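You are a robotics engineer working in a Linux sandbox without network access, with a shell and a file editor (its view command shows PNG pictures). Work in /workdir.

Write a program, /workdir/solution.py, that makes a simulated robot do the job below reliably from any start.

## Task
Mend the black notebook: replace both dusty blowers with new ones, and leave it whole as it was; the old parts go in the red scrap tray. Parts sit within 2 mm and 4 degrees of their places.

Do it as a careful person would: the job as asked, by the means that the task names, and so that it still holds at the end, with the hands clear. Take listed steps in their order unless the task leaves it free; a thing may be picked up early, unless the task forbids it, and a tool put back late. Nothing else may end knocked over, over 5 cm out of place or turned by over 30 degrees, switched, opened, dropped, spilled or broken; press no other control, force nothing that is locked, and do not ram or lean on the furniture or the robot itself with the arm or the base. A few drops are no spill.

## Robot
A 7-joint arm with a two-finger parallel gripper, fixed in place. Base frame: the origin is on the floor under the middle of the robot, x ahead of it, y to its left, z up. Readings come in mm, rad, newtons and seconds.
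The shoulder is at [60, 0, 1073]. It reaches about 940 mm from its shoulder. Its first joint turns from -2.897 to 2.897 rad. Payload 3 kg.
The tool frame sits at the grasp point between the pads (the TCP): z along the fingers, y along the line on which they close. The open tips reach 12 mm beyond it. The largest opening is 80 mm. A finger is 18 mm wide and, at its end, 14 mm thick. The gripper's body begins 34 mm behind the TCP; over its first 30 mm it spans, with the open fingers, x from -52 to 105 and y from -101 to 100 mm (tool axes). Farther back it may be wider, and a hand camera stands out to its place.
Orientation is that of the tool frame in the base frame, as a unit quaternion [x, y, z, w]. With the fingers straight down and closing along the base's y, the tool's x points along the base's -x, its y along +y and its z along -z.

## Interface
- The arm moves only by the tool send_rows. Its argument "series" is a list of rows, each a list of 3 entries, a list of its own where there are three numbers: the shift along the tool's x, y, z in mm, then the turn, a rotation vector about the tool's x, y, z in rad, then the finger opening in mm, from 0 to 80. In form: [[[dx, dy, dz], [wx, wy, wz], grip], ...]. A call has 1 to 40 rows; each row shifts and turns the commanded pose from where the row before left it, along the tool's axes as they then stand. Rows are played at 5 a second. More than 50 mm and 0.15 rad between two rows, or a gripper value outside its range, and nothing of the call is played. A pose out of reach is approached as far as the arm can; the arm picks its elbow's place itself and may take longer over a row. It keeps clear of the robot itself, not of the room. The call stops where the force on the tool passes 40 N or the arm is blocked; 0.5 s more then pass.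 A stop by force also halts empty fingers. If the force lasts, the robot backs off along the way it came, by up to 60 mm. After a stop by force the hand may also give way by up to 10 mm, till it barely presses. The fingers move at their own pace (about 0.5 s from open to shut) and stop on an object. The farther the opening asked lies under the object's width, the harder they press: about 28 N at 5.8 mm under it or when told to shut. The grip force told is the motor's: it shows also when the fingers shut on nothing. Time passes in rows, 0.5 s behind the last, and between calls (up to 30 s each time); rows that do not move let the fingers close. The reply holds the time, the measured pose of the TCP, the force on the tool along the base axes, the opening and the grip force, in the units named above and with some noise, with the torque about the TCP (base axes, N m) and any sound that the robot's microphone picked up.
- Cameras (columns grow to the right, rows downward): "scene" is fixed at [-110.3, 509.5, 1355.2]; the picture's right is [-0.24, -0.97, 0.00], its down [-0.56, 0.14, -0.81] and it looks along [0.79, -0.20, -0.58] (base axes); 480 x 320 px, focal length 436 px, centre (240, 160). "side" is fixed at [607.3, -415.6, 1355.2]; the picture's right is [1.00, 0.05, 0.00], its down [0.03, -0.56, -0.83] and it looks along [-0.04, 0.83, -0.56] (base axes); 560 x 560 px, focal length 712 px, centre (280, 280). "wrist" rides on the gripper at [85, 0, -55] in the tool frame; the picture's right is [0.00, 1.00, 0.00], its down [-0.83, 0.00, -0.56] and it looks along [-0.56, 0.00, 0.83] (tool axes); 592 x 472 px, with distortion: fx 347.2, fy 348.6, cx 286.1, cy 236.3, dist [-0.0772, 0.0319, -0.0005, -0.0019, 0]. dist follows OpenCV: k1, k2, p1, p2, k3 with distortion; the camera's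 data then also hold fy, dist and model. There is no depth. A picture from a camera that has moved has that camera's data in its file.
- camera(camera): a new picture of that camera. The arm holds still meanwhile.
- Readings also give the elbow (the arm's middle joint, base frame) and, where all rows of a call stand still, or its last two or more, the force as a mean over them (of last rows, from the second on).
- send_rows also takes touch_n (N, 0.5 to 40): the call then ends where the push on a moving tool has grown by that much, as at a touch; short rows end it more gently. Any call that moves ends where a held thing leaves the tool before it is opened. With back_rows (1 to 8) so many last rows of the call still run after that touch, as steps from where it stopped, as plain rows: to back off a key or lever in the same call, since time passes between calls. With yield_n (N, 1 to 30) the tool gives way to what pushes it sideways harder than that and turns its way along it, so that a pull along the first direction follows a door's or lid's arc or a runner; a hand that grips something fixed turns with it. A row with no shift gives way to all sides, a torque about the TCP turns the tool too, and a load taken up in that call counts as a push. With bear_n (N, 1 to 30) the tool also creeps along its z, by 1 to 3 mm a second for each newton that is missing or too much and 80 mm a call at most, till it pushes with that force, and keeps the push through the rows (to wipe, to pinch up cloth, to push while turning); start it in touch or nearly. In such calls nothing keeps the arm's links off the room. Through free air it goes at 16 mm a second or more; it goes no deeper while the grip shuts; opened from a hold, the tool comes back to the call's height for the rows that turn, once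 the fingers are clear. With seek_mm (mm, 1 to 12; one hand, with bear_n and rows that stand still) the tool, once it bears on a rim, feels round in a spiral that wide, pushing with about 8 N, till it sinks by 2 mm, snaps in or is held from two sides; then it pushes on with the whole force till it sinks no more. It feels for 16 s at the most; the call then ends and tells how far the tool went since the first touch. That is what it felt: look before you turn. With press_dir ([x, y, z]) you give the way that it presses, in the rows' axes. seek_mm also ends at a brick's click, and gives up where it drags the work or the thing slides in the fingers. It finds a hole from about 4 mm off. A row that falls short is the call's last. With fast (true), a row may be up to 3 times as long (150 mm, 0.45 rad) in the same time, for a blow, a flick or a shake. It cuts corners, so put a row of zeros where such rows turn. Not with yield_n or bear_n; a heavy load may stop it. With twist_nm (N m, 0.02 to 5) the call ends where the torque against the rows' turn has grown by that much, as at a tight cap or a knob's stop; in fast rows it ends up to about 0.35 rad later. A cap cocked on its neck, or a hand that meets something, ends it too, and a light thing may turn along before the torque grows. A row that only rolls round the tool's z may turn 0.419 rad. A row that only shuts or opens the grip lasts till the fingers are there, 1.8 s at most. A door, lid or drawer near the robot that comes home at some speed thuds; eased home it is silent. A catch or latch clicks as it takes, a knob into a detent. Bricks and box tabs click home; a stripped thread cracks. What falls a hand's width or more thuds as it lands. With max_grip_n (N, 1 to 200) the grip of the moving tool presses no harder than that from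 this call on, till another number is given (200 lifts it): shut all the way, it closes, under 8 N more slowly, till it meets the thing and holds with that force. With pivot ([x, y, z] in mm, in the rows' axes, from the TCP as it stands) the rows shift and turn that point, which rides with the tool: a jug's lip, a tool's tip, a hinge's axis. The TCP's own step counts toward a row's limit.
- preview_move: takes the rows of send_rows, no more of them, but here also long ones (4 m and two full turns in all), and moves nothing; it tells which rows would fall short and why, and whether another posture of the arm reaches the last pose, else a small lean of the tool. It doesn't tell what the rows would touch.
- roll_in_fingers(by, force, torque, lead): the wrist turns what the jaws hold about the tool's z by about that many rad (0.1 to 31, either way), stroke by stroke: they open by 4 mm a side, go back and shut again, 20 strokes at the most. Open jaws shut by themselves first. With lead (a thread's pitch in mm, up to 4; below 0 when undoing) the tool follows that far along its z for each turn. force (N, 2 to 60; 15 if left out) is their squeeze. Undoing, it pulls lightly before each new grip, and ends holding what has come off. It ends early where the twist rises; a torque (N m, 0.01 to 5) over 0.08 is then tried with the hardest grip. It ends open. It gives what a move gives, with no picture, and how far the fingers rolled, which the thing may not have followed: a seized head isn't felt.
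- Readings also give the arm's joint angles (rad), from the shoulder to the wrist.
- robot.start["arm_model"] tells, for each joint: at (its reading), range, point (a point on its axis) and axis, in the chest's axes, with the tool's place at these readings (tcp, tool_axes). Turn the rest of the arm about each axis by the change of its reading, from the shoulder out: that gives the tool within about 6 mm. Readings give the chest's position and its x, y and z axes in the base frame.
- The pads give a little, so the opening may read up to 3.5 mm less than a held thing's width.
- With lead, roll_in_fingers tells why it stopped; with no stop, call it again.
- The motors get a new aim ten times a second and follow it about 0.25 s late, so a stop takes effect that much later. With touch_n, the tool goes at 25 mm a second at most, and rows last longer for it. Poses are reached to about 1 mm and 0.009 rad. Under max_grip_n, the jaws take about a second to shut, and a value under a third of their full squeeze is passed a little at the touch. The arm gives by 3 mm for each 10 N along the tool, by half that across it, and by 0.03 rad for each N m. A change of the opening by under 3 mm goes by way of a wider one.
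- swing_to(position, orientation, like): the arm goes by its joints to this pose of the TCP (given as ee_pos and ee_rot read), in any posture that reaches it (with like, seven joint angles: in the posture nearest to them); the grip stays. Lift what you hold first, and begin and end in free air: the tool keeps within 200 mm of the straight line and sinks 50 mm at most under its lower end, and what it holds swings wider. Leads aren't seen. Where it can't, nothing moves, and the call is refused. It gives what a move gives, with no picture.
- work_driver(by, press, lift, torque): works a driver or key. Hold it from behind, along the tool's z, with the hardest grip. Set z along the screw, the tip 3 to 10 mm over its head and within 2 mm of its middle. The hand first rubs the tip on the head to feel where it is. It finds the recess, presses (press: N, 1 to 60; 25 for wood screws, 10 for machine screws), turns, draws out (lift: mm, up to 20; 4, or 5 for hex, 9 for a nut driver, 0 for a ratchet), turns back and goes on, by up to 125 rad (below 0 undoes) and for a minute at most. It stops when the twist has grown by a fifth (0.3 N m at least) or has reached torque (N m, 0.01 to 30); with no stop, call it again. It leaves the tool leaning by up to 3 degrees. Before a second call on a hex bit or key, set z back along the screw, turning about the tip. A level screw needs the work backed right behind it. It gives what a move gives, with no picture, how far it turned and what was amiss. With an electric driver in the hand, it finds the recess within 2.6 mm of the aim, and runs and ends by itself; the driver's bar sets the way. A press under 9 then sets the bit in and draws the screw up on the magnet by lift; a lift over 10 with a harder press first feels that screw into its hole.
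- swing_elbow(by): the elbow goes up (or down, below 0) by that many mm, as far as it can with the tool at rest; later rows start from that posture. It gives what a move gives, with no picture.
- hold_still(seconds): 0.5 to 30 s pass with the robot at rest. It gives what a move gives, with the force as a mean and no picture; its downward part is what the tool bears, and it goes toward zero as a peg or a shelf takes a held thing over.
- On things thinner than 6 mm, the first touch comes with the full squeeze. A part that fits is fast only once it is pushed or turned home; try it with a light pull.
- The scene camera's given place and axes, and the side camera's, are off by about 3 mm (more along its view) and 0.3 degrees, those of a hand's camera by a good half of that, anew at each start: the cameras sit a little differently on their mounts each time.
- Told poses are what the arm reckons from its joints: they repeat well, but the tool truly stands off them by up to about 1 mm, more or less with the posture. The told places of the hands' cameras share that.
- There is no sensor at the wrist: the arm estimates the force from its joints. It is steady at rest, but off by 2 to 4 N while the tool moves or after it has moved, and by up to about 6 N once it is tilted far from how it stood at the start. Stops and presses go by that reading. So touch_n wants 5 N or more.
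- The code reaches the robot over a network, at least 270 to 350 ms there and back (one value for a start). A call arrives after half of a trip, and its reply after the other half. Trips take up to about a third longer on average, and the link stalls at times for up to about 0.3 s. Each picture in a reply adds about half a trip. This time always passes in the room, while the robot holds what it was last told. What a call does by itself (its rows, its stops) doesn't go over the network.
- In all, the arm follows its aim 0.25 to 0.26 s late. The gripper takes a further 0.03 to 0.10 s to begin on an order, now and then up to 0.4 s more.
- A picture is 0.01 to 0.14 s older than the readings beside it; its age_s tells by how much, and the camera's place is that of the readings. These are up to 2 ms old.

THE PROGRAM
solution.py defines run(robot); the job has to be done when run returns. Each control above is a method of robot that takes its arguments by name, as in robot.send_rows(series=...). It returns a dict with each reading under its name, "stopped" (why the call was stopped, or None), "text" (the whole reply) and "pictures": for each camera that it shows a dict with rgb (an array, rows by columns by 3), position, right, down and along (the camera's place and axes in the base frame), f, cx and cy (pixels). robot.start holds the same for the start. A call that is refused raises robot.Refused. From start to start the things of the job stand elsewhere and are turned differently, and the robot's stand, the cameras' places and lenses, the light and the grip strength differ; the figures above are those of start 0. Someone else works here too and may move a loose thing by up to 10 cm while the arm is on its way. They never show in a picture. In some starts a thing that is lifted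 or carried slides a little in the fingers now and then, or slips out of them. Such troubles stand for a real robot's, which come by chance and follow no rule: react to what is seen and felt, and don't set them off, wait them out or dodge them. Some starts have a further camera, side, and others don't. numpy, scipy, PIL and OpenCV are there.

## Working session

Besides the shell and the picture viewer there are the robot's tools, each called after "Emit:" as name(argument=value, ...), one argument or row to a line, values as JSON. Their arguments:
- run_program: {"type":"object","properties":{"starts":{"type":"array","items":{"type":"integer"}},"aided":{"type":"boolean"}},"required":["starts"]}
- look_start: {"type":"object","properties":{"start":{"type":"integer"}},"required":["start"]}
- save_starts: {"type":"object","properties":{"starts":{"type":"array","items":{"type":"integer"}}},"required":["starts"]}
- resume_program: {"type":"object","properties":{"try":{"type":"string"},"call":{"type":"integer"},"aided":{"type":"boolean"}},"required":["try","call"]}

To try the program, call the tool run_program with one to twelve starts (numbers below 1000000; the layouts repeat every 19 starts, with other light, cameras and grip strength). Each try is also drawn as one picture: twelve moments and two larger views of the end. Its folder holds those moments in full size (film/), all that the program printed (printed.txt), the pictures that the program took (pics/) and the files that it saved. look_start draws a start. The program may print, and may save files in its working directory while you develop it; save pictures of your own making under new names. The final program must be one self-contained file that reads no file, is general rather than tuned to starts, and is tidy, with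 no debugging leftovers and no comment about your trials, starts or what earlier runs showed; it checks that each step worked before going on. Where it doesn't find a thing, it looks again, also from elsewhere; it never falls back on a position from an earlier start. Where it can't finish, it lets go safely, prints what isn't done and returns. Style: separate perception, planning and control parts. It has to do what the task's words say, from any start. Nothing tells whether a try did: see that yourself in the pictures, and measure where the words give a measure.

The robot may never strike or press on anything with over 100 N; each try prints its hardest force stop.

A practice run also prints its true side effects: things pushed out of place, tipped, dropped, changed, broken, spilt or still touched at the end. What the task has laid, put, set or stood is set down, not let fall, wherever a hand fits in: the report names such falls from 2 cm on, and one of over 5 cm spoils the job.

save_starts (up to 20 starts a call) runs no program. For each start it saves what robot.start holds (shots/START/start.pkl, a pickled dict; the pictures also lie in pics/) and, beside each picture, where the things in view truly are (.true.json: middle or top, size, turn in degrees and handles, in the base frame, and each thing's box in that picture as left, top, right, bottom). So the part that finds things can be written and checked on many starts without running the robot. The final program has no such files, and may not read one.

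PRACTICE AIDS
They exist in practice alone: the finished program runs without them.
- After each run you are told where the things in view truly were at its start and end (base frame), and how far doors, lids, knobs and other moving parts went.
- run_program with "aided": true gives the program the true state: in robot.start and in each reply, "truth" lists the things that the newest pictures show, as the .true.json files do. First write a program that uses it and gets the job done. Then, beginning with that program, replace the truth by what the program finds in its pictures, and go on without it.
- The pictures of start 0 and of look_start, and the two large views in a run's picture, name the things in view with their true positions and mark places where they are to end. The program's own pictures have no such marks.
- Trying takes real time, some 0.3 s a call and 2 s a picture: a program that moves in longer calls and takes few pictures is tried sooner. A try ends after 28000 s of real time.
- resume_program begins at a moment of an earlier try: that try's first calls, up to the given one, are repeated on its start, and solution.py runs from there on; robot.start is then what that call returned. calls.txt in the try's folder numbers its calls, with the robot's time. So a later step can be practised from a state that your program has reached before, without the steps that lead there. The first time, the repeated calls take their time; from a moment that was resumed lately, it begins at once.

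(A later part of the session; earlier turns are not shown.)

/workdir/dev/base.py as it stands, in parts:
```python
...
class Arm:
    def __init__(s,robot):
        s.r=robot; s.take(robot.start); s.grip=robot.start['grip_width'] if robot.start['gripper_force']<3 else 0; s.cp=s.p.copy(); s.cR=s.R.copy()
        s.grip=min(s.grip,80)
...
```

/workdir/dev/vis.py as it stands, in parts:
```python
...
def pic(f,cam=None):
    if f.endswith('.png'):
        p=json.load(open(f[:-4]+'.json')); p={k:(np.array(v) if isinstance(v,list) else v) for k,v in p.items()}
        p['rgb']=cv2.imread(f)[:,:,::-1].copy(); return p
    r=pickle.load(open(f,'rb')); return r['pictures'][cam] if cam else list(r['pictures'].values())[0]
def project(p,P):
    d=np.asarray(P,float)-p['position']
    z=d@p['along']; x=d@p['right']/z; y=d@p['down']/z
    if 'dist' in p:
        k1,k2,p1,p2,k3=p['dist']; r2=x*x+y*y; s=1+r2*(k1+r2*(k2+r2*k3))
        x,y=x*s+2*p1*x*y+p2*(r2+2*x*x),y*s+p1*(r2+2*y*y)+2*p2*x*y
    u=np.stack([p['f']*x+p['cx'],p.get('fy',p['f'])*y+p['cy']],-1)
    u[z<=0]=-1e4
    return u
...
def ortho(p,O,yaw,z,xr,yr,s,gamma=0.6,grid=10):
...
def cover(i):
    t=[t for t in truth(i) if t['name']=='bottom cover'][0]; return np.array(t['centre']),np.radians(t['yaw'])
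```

```bash
cd /workdir
cat > dev/core.py <<'EOF'
import cv2
import numpy as np
from scipy import fft
from scipy.spatial.transform import Rotation

# ======================================================================
# Geometry
# ======================================================================


def pose(at=(0, 0, 0), turn=(0, 0, 0)):
    """A 4x4 pose from a position (mm) and a rotation vector (rad)."""
    T = np.eye(4)
    T[:3, :3] = Rotation.from_rotvec(turn).as_matrix()
    T[:3, 3] = at
    return T


def level(x, y, z, yaw=0.0):
    return pose((x, y, z), (0, 0, yaw))


def inverse(T):
    out = np.eye(4)
    out[:3, :3] = T[:3, :3].T
    out[:3, 3] = -T[:3, :3].T @ T[:3, 3]
    return out


def apply(T, points):
    return np.asarray(points, float) @ T[:3, :3].T + T[:3, 3]


def turn_of(T):
    return Rotation.from_matrix(T[:3, :3]).as_rotvec()


def offset(A, B):
    """B as seen from A: three shifts and three turns."""
    D = inverse(A) @ B
    return np.r_[D[:3, 3], turn_of(D)]


def yaw_of(T):
    return np.arctan2(T[1, 0], T[0, 0])


def tilt_of(T):
    return np.arccos(min(1.0, abs(T[2, 2])))


def wrap(angle):
    return (angle + np.pi) % (2 * np.pi) - np.pi


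def box(x, y, z):
    """An axis-parallel box from three (low, high) spans."""
    return np.sort(np.array([x, y, z], float), axis=1).T


def rectangle(x, y):
    return [(x[0], y[0]), (x[1], y[0]), (x[1], y[1]), (x[0], y[1]), (x[0], y[0])]


def arc(x, y, radius, start=0.0, end=2 * np.pi, pieces=24):
    angles = np.linspace(start, end, pieces + 1)
    return list(zip(x + radius * np.cos(angles), y + radius * np.sin(angles)))


class Shape:
    """What a rigid thing looks like: points on its edges, and boxes for its bulk."""

    def __init__(self, solids, spacing):
        self.solids = np.array(solids)
        self.spacing = spacing
        self.points = np.zeros((0, 3))
        self.tangents = np.zeros((0, 3))
        self.signs = np.zeros(0)
        self.tags = []  # DEV

    def edge(self, path, z, sign=0, margin=1.0, tag=''):
        """Adds a level edge; sign is 1 where its left is the brighter side, -1 the darker."""
        for k, (a, b) in enumerate(zip(path[:-1], path[1:])):
            a, b = np.r_[a, z], np.r_[b, z]
            length = np.linalg.norm(b - a)
            count = max(1, int(round((length - 2 * margin) / self.spacing)))
            along = margin + (np.arange(count) + 0.5) / count * (length - 2 * margin)
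            tangent = (b - a) / length
            self.points = np.vstack([self.points, a + along[:, None] * tangent])
            self.tangents = np.vstack([self.tangents, np.tile(tangent, (count, 1))])
            self.signs = np.r_[self.signs, np.full(count, sign)]
            self.tags += [tag + ('.%d' % k if len(path) < 7 else '')] * count  # DEV
        return self


# ======================================================================
# Perception: pictures
# ======================================================================


def finger_solids(opening):
    """The two fingers as boxes in the tool frame."""
    steps = [((-11, 11), (-1, 15), (-10, 13)), ((-11, 11), (3, 21), (-22, -4)),
             ((-12, 12), (0, 28), (-50, -16))]
    return np.array([box(x, side * (opening / 2 + np.array(y)), z)
                     for x, y, z in steps for side in (-1, 1)])


def behind(eye, points, T, solids):
    """Which points the boxes of a thing at pose T hide from the eye."""
    back = inverse(T)
    start = apply(back, points)
    ray = apply(back, eye) - start
    ray[np.abs(ray) < 1e-9] = 1e-9
    low = (solids[None, :, 0] + 0.2 - start[:, None]) / ray[:, None]
    high = (solids[None, :, 1] - 0.2 - start[:, None]) / ray[:, None]
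    enter = np.minimum(low, high).max(axis=2)
    leave = np.maximum(low, high).min(axis=2)
    skin = 1.0 / np.linalg.norm(ray, axis=1)[:, None]
    return ((leave > np.maximum(enter, skin)) & (enter < 1)).any(axis=1)


class View:
    """One picture with its camera. All wrist views share one correction of the mount."""

    def __init__(self, picture, mount=None, tool=None, opening=80.0):
        self.rgb = cv2.GaussianBlur(picture["rgb"].astype(np.float32), (0, 0), 0.7)
        self.focal = np.array([picture["f"], picture.get("fy", picture["f"])])
        self.centre = np.array([picture["cx"], picture["cy"]]) - 0.5
        self.dist = np.array(picture.get("dist", np.zeros(5)), float)
        axes = np.column_stack([picture["right"], picture["down"], picture["along"]])
        self.told = pose(picture["position"], Rotation.from_matrix(axes).as_rotvec())
        self.mount = np.eye(4) if mount is None else mount
        self.tool = tool
        self.screens = [] if tool is None else [(tool, finger_solids(opening))]
        slope = np.linalg.norm(self.rgb[:, 2:] - self.rgb[:, :-2], axis=2) / 2
        self.noise = max(0.5, float(np.percentile(slope, 35)))

    @property
    def camera(self):
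        return self.told @ self.mount

    def project(self, points):
        """Pixels of base-frame points, and whether each falls inside the picture."""
        local = apply(inverse(self.camera), points)
        depth = np.maximum(local[..., 2], 1.0)
        x, y = np.clip(local[..., 0] / depth, -3, 3), np.clip(local[..., 1] / depth, -3, 3)
        k1, k2, p1, p2, k3 = self.dist
        r2 = x * x + y * y
        gain = 1 + r2 * (k1 + r2 * (k2 + r2 * k3))
        bent = np.stack([x * gain + 2 * p1 * x * y + p2 * (r2 + 2 * x * x),
                         y * gain + p1 * (r2 + 2 * y * y) + 2 * p2 * x * y], axis=-1)
        pixels = bent * self.focal + self.centre
        inside = (pixels > 3).all(-1) & (pixels < np.array(self.rgb.shape[1::-1]) - 4).all(-1)
        return pixels, inside & (local[..., 2] > 20)

    def sample(self, pixels):
        pixels = pixels.astype(np.float32)
        return cv2.remap(self.rgb, pixels[..., 0], pixels[..., 1], cv2.INTER_LINEAR,
                         borderMode=cv2.BORDER_REPLICATE)

    def sees(self, points, screens=()):
        seen = self.project(points)[1]
        for T, solids in [*self.screens, *screens]:
            seen[seen] = ~behind(self.camera[:3, 3], points[seen], T, solids)
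        return seen

    def colour(self, T, spots):
        """The median colour at some spots of a thing, or None where they are hidden."""
        points = apply(T, spots)
        seen = self.sees(points)
        if seen.mean() < 0.3:
            return None
        return np.median(self.sample(self.project(points[seen])[0][None])[0], axis=0)

    def from_above(self, frame, half, cell):
        """The picture laid onto the plane of a frame, and the mask of what is in view."""
        xs, ys = (np.arange(-round(h / cell), round(h / cell) + 1) * cell for h in half)
        grid = np.stack([*np.meshgrid(xs, ys), np.zeros((len(ys), len(xs)))], axis=-1)
        points = apply(frame, grid)
        pixels, seen = self.project(points)
        coarse = self.sees(points[::4, ::4].reshape(-1, 3)).reshape(points[::4, ::4].shape[:2])
        seen &= np.kron(coarse, np.ones((4, 4), bool))[:len(ys), :len(xs)]
        across, along = np.gradient(pixels, axis=1) / 4, np.gradient(pixels, axis=0) / 4
        image = sum(self.sample(pixels + i * across + j * along)
                    for i in (-1, 1) for j in (-1, 1)) / 4
        return image, seen


# ======================================================================
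# Perception: fitting a shape to the edges in pictures
# ======================================================================


def match_edges(view, shape, T, reach, screens=()):
    """For each visible edge point: its index, its normal in the picture, the way (px)
    along that normal to the picture's edge, and how clear that edge is (0 to 1)."""
    points = apply(T, shape.points)
    index = np.flatnonzero(view.sees(points, [(T, shape.solids), *screens]))
    if len(index) == 0:
        return index, np.zeros((0, 2)), np.zeros(0), np.zeros(0)
    points, tangents = points[index], shape.tangents[index] @ T[:3, :3].T
    pixels = view.project(points)[0]
    along = view.project(points + 0.1 * tangents)[0] - pixels
    along /= np.linalg.norm(along, axis=1)[:, None] + 1e-12
    normal = np.stack([along[:, 1], -along[:, 0]], axis=1)
    steps = np.arange(-reach - 1.5, reach + 1.6, 0.5)
    line = pixels[:, None] + steps[None, :, None] * normal[:, None]
    strips = [view.sample(line + k * along[:, None]) for k in (-2.0, -1.0, 0.0, 1.0, 2.0)]
    profile = sum(strips) / len(strips)
    slope = (profile[:, 4:] - profile[:, :-4]) / 2
    skew = np.linalg.norm(strips[-1] - strips[0], axis=2)[:, 2:-2] / 4
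    strength = np.linalg.norm(slope, axis=2)
    steps = steps[2:-2]
    here, before, after = strength[:, 1:-1], strength[:, :-2], strength[:, 2:]
    peak = (here >= before) & (here > after) & (skew[:, 1:-1] < 0.6 * here)
    peak &= shape.signs[index, None] * slope[:, 1:-1].sum(axis=2) >= 0
    clear = peak * here ** 2 / (here ** 2 + (1.5 * view.noise) ** 2)
    merit = clear * here ** 0.3 * np.exp(-0.5 * (steps[1:-1] / (0.7 * reach)) ** 2)
    rows, best = np.arange(len(index)), merit.argmax(axis=1)
    a, b, c = before[rows, best], here[rows, best], after[rows, best]
    way = steps[1:-1][best] + np.clip(0.25 * (c - a) / np.maximum(2 * b - a - c, 1e-6), -0.3, 0.3)
    return index, normal, way, clear[rows, best]


def edge_slopes(view, shape, T, index, normal):
    """How each edge point moves along its normal with the thing's pose and the camera's."""
    own = shape.points[index]
    to_camera = inverse(view.camera) @ T
    local = apply(to_camera, own)
    push = normal * view.focal / local[:, 2:]
    push = np.column_stack([push, -(push * local[:, :2]).sum(axis=1) / local[:, 2]])
    own_push = push @ to_camera[:3, :3]
    return (np.hstack([own_push, np.cross(own, own_push)]),
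            -np.hstack([push, np.cross(local, push)]))


def agreement(view, shape, T, screens=()):
    """The share of the visible edge points that lie on an edge, and the share visible."""
    index, _, way, clear = match_edges(view, shape, T, 2.0, screens)
    if len(index) < 15:
        return 0.0, 0.0
    return float(np.mean(clear * np.exp(-0.5 * way ** 2))), len(index) / len(shape.points)


FREE = np.array([30, 30, 10, 0.3, 0.3, 0.3])
LEVEL = np.array([30, 30, 0.02, 1e-4, 1e-4, 0.3])
MOUNT_SPREAD = np.array([2, 2, 4, 0.004, 0.004, 0.004])


def fit(views, shape, T, spread=FREE, reach=6.0, screens=(), calibrate=False):
    """Moves a pose, within its spread, till the shape's edges lie on those in the views.
    With calibrate, the camera's place on its mount is adjusted along with it."""
    start, mount = T, views[0].mount
    size = 12 if calibrate else 6
    firm = 1 / np.r_[spread, MOUNT_SPREAD][:size] ** 2
    for span in (reach, reach, (reach + 2) / 2, (reach + 2) / 2, 2.0, 2.0, 2.0):
        slopes, ways, clears = [], [], []
        for view in views:
            index, normal, way, clear = match_edges(view, shape, T, round(2 * span) / 2, screens)
            slopes.append(np.hstack(edge_slopes(view, shape, T, index, normal))[:, :size])
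            ways.append(way)
            clears.append(clear)
        slopes, ways, clears = np.vstack(slopes), np.concatenate(ways), np.concatenate(clears)
        gone = np.r_[offset(start, T), offset(np.eye(4), mount)][:size]
        step = np.zeros(size)
        for width in (span, span / 2, span / 3, span / 4):
            weight = clears / (1 + ((ways - slopes @ step) / width) ** 2) ** 2
            step = np.linalg.solve(slopes.T @ (weight[:, None] * slopes) + np.diag(firm),
                                   slopes.T @ (weight * ways) - firm * gone)
        T = T @ pose(step[:3], step[3:6])
        if calibrate:
            mount[:] = mount @ pose(step[6:9], step[9:])
    return T


def edge_field(view, frame, half, cell):
    """Edge directions on a plane, as complex numbers of twice their angle."""
    image, seen = view.from_above(frame, half, cell)
    slope = (cv2.Sobel(image, cv2.CV_32F, 1, 0) + 1j * cv2.Sobel(image, cv2.CV_32F, 0, 1)) / 8
    energy = cv2.GaussianBlur((np.abs(slope) ** 2).sum(axis=2), (0, 0), 1.0)
    field = (slope ** 2).sum(axis=2) / (energy + (1.5 * view.noise) ** 2)
    field *= cv2.erode(seen.astype(np.uint8), np.ones((3, 3), np.uint8))
    return cv2.GaussianBlur(field.real, (0, 0), 0.7) + 1j * cv2.GaussianBlur(field.imag, (0, 0), 0.7)


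def sweep(view, shape, frame, span, yaws, cell, count=3):
    """The likeliest poses of a shape that lies on the plane of a frame, within span of it."""
    radius = np.linalg.norm(shape.points[:, :2], axis=1).max()
    half = np.array(span, float) + radius + 2 * cell
    layers = np.round(shape.points[:, 2] / (2 * cell))
    spectra = {}
    for layer in np.unique(layers):
        height = shape.points[layers == layer, 2].mean()
        field = edge_field(view, frame @ level(0, 0, height), half, cell)
        size = [fft.next_fast_len(n) for n in field.shape]
        spectra[layer] = fft.fft2(field.astype(np.complex64), size)
    rim = int(np.ceil(radius / cell)) + 1
    inner = np.s_[rim:field.shape[0] - rim, rim:field.shape[1] - rim]
    scores = []
    for yaw in yaws:
        spin = np.exp(1j * yaw)
        spots = (shape.points[:, 0] + 1j * shape.points[:, 1]) * spin / cell
        normals = -((shape.tangents[:, 0] + 1j * shape.tangents[:, 1]) * spin) ** 2
        total = 0
        for layer, spectrum in spectra.items():
            stencil, own = np.zeros(size, np.complex64), layers == layer
            np.add.at(stencil, (np.round(spots[own].imag).astype(int),
                                np.round(spots[own].real).astype(int)), normals[own])
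            total = total + spectrum * np.conj(fft.fft2(stencil))
        scores.append(fft.ifft2(total).real[inner] / len(spots))
    scores, found = np.array(scores), []
    middle, near = (np.array(scores.shape[1:]) - 1) / 2, max(2, int(4 / cell))
    for _ in range(count):
        k, row, column = np.unravel_index(scores.argmax(), scores.shape)
        found.append((scores[k, row, column],
                      frame @ level((column - middle[1]) * cell, (row - middle[0]) * cell, 0, yaws[k])))
        scores[np.abs(wrap(np.array(yaws) - yaws[k])) < 0.6,
               max(0, row - near):row + near + 1, max(0, column - near):column + near + 1] = -1
    return found
EOF
python3 - <<'EOF'
import sys; sys.path.insert(0,'/workdir/dev')
from vis import *
import glob
def crop(f,x0,y0,x1,y1,s,g=0.6):
    im=pic(glob.glob(f)[0])['rgb'][y0:y1,x0:x1,::-1]; im=(255*(im/255.)**g).astype(np.uint8)
    return cv2.resize(im,(640,480),interpolation=cv2.INTER_CUBIC)
R='runs/008_start5/'
L=[crop(R+'*_close_bot.pkl',0,0,592,444,1),crop(R+'07_lift_bot.pkl',0,28,592,472,1),crop(R+'52_close_hea.pkl',100,100,500,400,1),crop(R+'56_over_hea.pkl',0,28,592,472,1),crop(R+'24_tray.pkl',0,0,592,444,1),crop('shots/0/start.pkl',0,0,1,1,1)]
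im=pic('shots/3/start.pkl','side')['rgb'][:,:,::-1]; L[-1]=cv2.resize(im[0:240,0:320],(640,480),interpolation=cv2.INTER_CUBIC)
cv2.imwrite('/tmp/a.png',np.vstack([np.hstack(L[:3]),np.hstack(L[3:])]))
EOF
```

```text
(no output)
```

View /tmp/a.png

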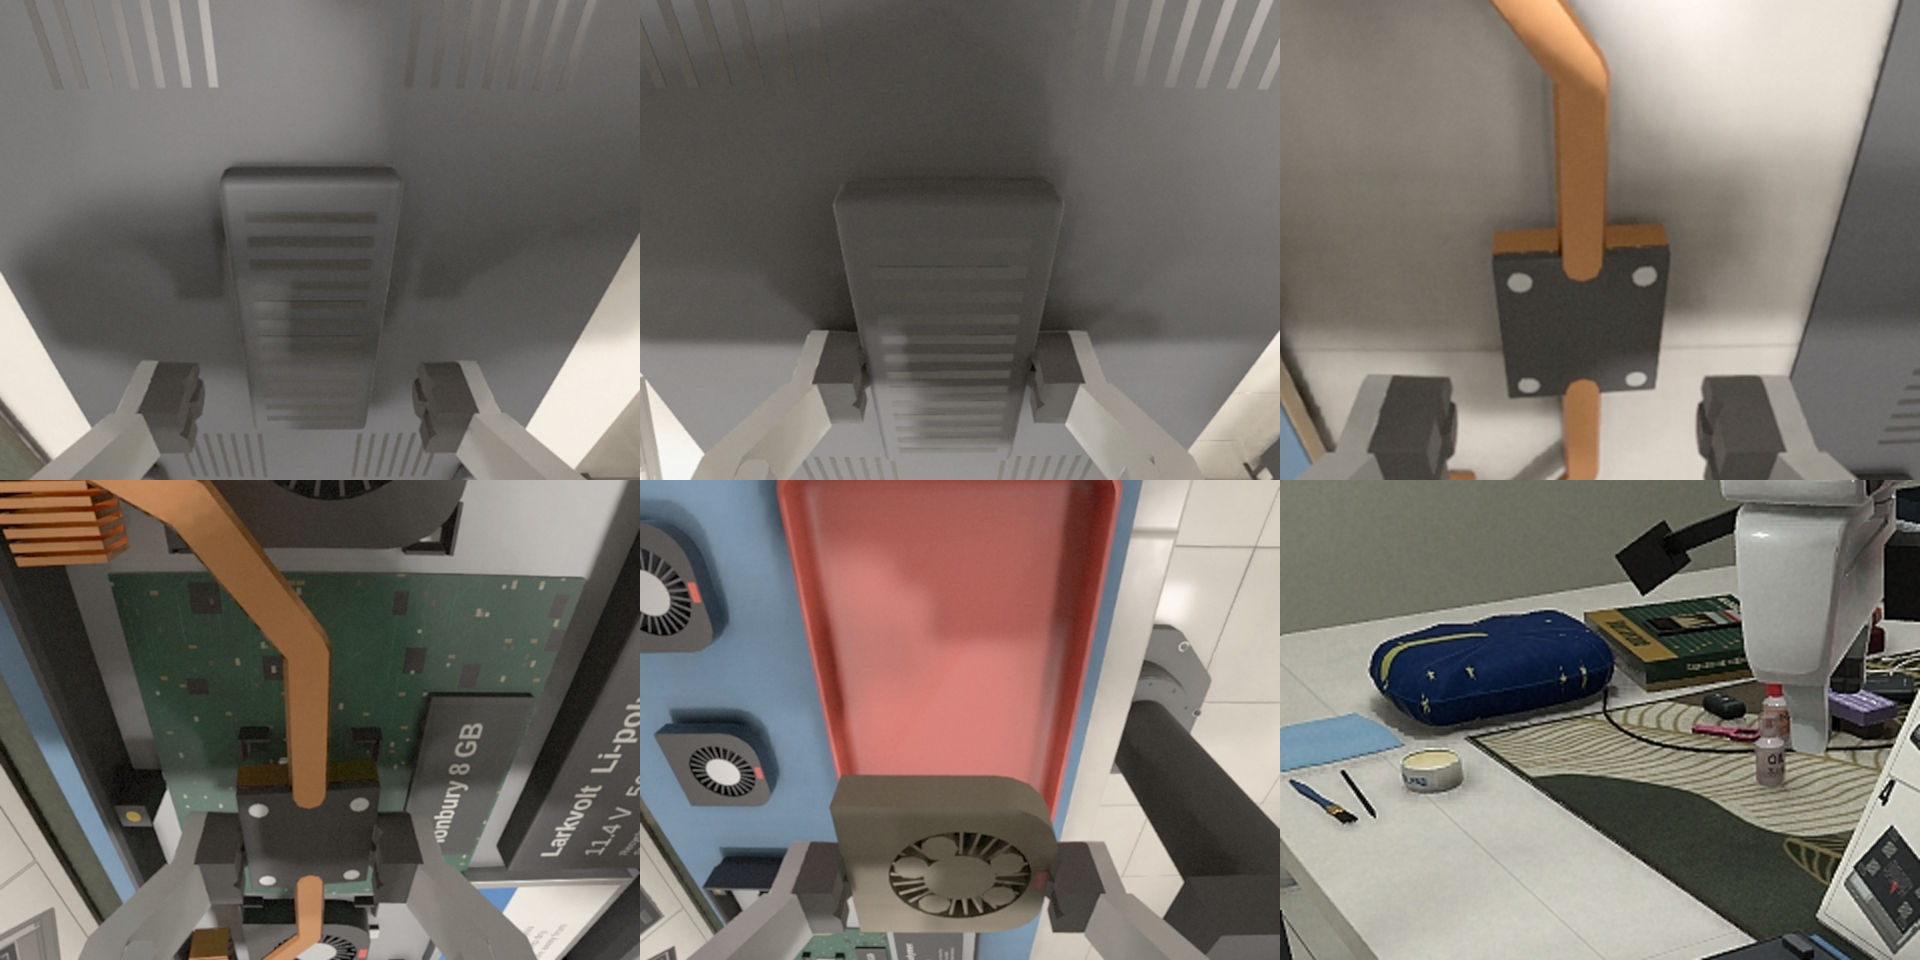

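```bash
cd /workdir; cat > dev/shapes.py <<'EOF'
# ======================================================================
# The parts. Each frame lies on the part's top; x runs along the notebook
# and y toward its hinges.
# ======================================================================


def cover_shape():
    shape = Shape([box((-141.5, 141.5), (-96.5, 96.5), (-3, 0)),
                   box((-49, 49), (-21, 21), (0, 9.5))], spacing=3.0)
    shape.edge(rectangle((-141.5, 141.5), (-96.5, 96.5)), 0, tag='out')
    shape.edge(rectangle((-50, 50), (-22, 22)), 0, margin=4, tag='ridge0')
    shape.edge(rectangle((-49.3, 49.3), (-21.3, 21.3)), 9.3, margin=4, tag='ridge')
    for x in np.arange(-42, 43, 7):
        shape.edge(rectangle((x - 1.5, x + 1.5), (-16, 16)), 10, tag='stripe%d'%np.sign(x))
    for sx in (-1, 1):
        for sy in (-1, 1):
            for y in np.arange(22, 59, 6):
                shape.edge(rectangle((sx * 70, sx * 110), (sy * (y - 1), sy * (y + 1))), 0, margin=0.9, tag='vent%d'%(y>40))
            shape.edge(rectangle((sx * 96, sx * 128), (sy * 72, sy * 84)), 10, margin=3, tag='foot')
    return shape


def case_solids():
    return [box((-145, 145), (-100, 100), (-28, -18)),
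            box((-145, 145), (97, 100), (-18, 0)), box((-145, 145), (-100, -97), (-18, 0)),
            box((142, 145), (-100, 100), (-18, 0)), box((-145, -142), (-100, 100), (-18, 0)),
            box((-129.5, -48), (-83, -16), (-18, -10)), box((-34.5, 125.5), (-83, -25), (-18, -9))]


def case_shape():
    shape = Shape(case_solids(), spacing=2.5)
    shape.edge(rectangle((-145, 145), (-100, 100)), 0, sign=-1, tag='rim')
    shape.edge(rectangle((-142, 142), (-97, 97)), 0, sign=1, margin=12, tag='rimin')
    shape.edge([(64, -17), (64, 89), (-64, 89), (-64, -12)], -16.5, tag='pcb')
    shape.edge(rectangle((-129.5, -48), (-83, -16)), -10, sign=1, tag='ssd')
    shape.edge(rectangle((-126.3, -51.3), (-37.3, -20)), -10, sign=-1, tag='band')
    shape.edge(rectangle((-34.5, 125.5), (-83, -25)), -9, tag='bat')
    shape.edge(rectangle((-33.5, 33.5), (-15, 14)), -13.5, tag='ram')
    for sx in (-1, 1):
        shape.edge(rectangle((sx * 98 - 4, sx * 98 + 4), (9, 14)), -15, tag='plug%d'%sx)
    for x, y in ((137, 92), (-137, 92), (137, -92), (-137, -92), (0, 92), (-41, -92), (-137, -4), (137, -11)):
        shape.edge(rectangle((x-2.2,x+2.2),(y-2.2,y+2.2)), -3, sign=1, margin=1.9, tag='boss%d_%d'%(x,y))
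    return shape


def blower_shape():
    shape = Shape([box((-27, 27), (-10, 27), (-11, 0)), box((-10, 10), (-27, 0), (-11, 0)),
                   box((-22, 22), (-22, 0), (-11, 0))], spacing=1.5)
    for z in (0, -11):
        shape.edge([(27, -10), (27, 27), (-27, 27), (-27, -10)], z, tag='out%d'%z)
        shape.edge([(-10, -27), (10, -27)], z, tag='flat%d'%z)
        shape.edge(arc(-10, -10, 17, np.pi, 1.5 * np.pi, 12), z, margin=0, tag='corner%d'%z)
        shape.edge(arc(10, -10, 17, 1.5 * np.pi, 2 * np.pi, 12), z, margin=0, tag='corner%d'%z)
    for k in range(4):
        shape.edge(arc(0, -3, 18.4, (k-.5)*np.pi/2,(k+.5)*np.pi/2, pieces=16), 0, sign=-1, margin=0, tag='intake%d'%k)
        shape.edge(arc(0, -3, 9.4, (k-.5)*np.pi/2,(k+.5)*np.pi/2, pieces=8), 0, sign=1, margin=0, tag='hub%d'%k)
    shape.edge(rectangle((-4, 4), (-26, -23)), 0, margin=0.5, tag='mark')
    return shape


def pipe_shape():
    shape = Shape([box((-21, 21), (-17, 17), (-10, 0))], spacing=1.5)
    shape.edge([(21, 6), (21, 17), (-21, 17), (-21, 6)], 0, sign=-1, tag='plateA')
    shape.edge([(-21, -6), (-21, -17), (21, -17), (21, -6)], 0, sign=-1, tag='plateB')
    for sx in (-1, 1):
        for sy in (-1, 1):
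            for k in range(4):
                a=arc(0,0,2.4,(k-.5)*np.pi/2,(k+.5)*np.pi/2, pieces=6)[::2]
                shape.edge([(sx*(15.5+x),sy*(12+y)) for x,y in a], 0, margin=0, tag='screw%d'%k)
        shape.edge([(sx*x,y) for x,y in [(22,-4.5),(57,-4.5),(82,13),(96,34),(121,34)]], 0, margin=2, tag='front')
        shape.edge([(sx*x,y) for x,y in [(22,4.5),(54,4.5),(76,19),(91,43),(121,43)]], 0, margin=2, tag='back')
        shape.edge([(sx*x,y) for x,y in [(88,43),(72,43),(72,30),(82,30)]], -3, margin=1, tag='fins')
    return shape


COVER, CASE, BLOWER, PIPE = cover_shape(), case_shape(), blower_shape(), pipe_shape()
EOF
cat > dev/lab.py <<'EOF'
import sys,glob,pickle,os,time
D=os.path.dirname(os.path.abspath(__file__))
exec(open(D+'/core.py').read()); exec(open(D+'/shapes.py').read())
np.set_printoptions(suppress=True,linewidth=200,precision=2)
def load(f,mount,cam='wrist'):
    r=pickle.load(open(glob.glob(f)[0],'rb'))
    if cam!='wrist': v=View(r['pictures'][cam])
    else:
        # tool from camera where the reply lacks it
        T=pose(r['ee_pos'],Rotation.from_quat(r['ee_rot']).as_rotvec())
        v=View(r['pictures'][cam],mount,T,r['grip_width'])
    v.rep=r; v.name=glob.glob(f)[0]; return v
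def overlay(v,items,s=2,gamma=.6):
    im=(255*(np.clip(v.rgb,0,255)/255)**gamma).astype(np.uint8)[:,:,::-1]
    im=cv2.resize(im,None,fx=s,fy=s,interpolation=cv2.INTER_CUBIC)
    for shape,T in items:
        idx,n,way,clear=match_edges(v,shape,T,2.0)
        if len(idx)==0: continue
        px=v.project(apply(T,shape.points[idx]))[0]
        for p,w,c in zip(px,way,clear):
            cv2.circle(im,tuple(np.round(((p+.5)*s-.5)*16).astype(int)),16,(0,255,0) if c>.4 and abs(w)<.8 else (0,0,255),-1,cv2.LINE_AA,4)
    return im
def tile(ims,cols,out='/tmp/a.png'):
    h=max(i.shape[0] for i in ims); w=max(i.shape[1] for i in ims)
    ims=[np.pad(i,((0,h-i.shape[0]),(0,w-i.shape[1]),(0,0))) for i in ims]
    while len(ims)%cols: ims.append(np.zeros_like(ims[0]))
    cv2.imwrite(out,np.vstack([np.hstack(ims[r:r+cols]) for r in range(0,len(ims),cols)]))
def tpose(rep,name,dz,near=None,dy=0):
    c=[t for t in rep['truth'] if t['name']==name]
    if not c: return None
    t=min(c,key=lambda t:0 if near is None else np.linalg.norm(np.array(t['centre'])[:2]-near[:2]))
    return level(*t['centre'],np.radians(t['yaw']))@level(0,dy,dz)
def tagfit(shape,obs,reach=3.0):
    tags=np.array(shape.tags); rows={}
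    for v,T,scr in obs:
        idx,n,way,clear=match_edges(v,shape,T,reach,scr)
        if len(idx)==0: continue
        J=edge_slopes(v,shape,T,idx,n)[0][:,:3]
        left=np.cross([0,0,1],shape.tangents[idx])
        if getattr(shape,'outward',False): pass
        A=np.c_[(J*left).sum(1),J[:,2]]
        for t in set(tags[idx]):
            m=tags[idx]==t; rows.setdefault(t,[]).append(np.c_[A[m],way[m],clear[m]])
    for t in sorted(rows):
        M=np.vstack(rows[t]); A,b,c=M[:,:2],M[:,2],M[:,3]; x=np.zeros(2)
        for w in (3,2,1,.7,.7):
            W=c/(1+((b-A@x)/w)**2)**2; x=np.linalg.solve(A.T@(W[:,None]*A)+np.diag([.01,3]),A.T@(W*b))
        print('%s L%+.2f z%+.2f q%.2f'%(t,x[0],x[1],np.mean(c*np.exp(-.5*(b-A@x)**2))),end=' | ')
    print()
EOF
cat > dev/m1.py <<'EOF'
from lab import *
m=np.eye(4); R='runs/003_start4/'
vs=[load(R+n+'.pkl',m) for n in 'ghijklmn']
T=level(180,545,762)
for i in range(3): T=fit(vs,CASE,T,LEVEL,8,calibrate=True)
print(T[:3,3],offset(np.eye(4),m)*[1,1,1,1e3,1e3,1e3],[round(agreement(v,CASE,T)[0],2) for v in vs])
ims=[]
for k in (0,5):
    B=[fit(vs,BLOWER,level(180+sx*98,587,755),FREE,6) for sx in (-1,1)]; P=fit(vs,PIPE,level(180,587,757.5),FREE,6)
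    ims.append(overlay(vs[k],[(CASE,T),(PIPE,P)]+[(BLOWER,b) for b in B],1.6))
print(B[0][:3,3],B[1][:3,3],P[:3,3])
v=[load('runs/002_start4/%s.pkl'%n,m) for n in 'efg']; C=fit(v,COVER,level(180,545,762),FREE,4); print(C[:3,3])
ims+= [overlay(v[0],[(COVER,C)],1.6),overlay(load(R+'b.pkl',m),[(COVER,C)],1.6)]
tile(ims,2)
EOF
python3 dev/m1.py
```

```text
Traceback (most recent call last):
  File "/workdir/dev/m1.py", line 3, in <module>
    vs=[load(R+n+'.pkl',m) for n in 'ghijklmn']
        ~~~~^^^^^^^^^^^^^^
  File "/workdir/dev/lab.py", line 10, in load
    T=pose(r['ee_pos'],Rotation.from_quat(r['ee_rot']).as_rotvec())
           ~^^^^^^^^^^
KeyError: 'ee_pos'
```

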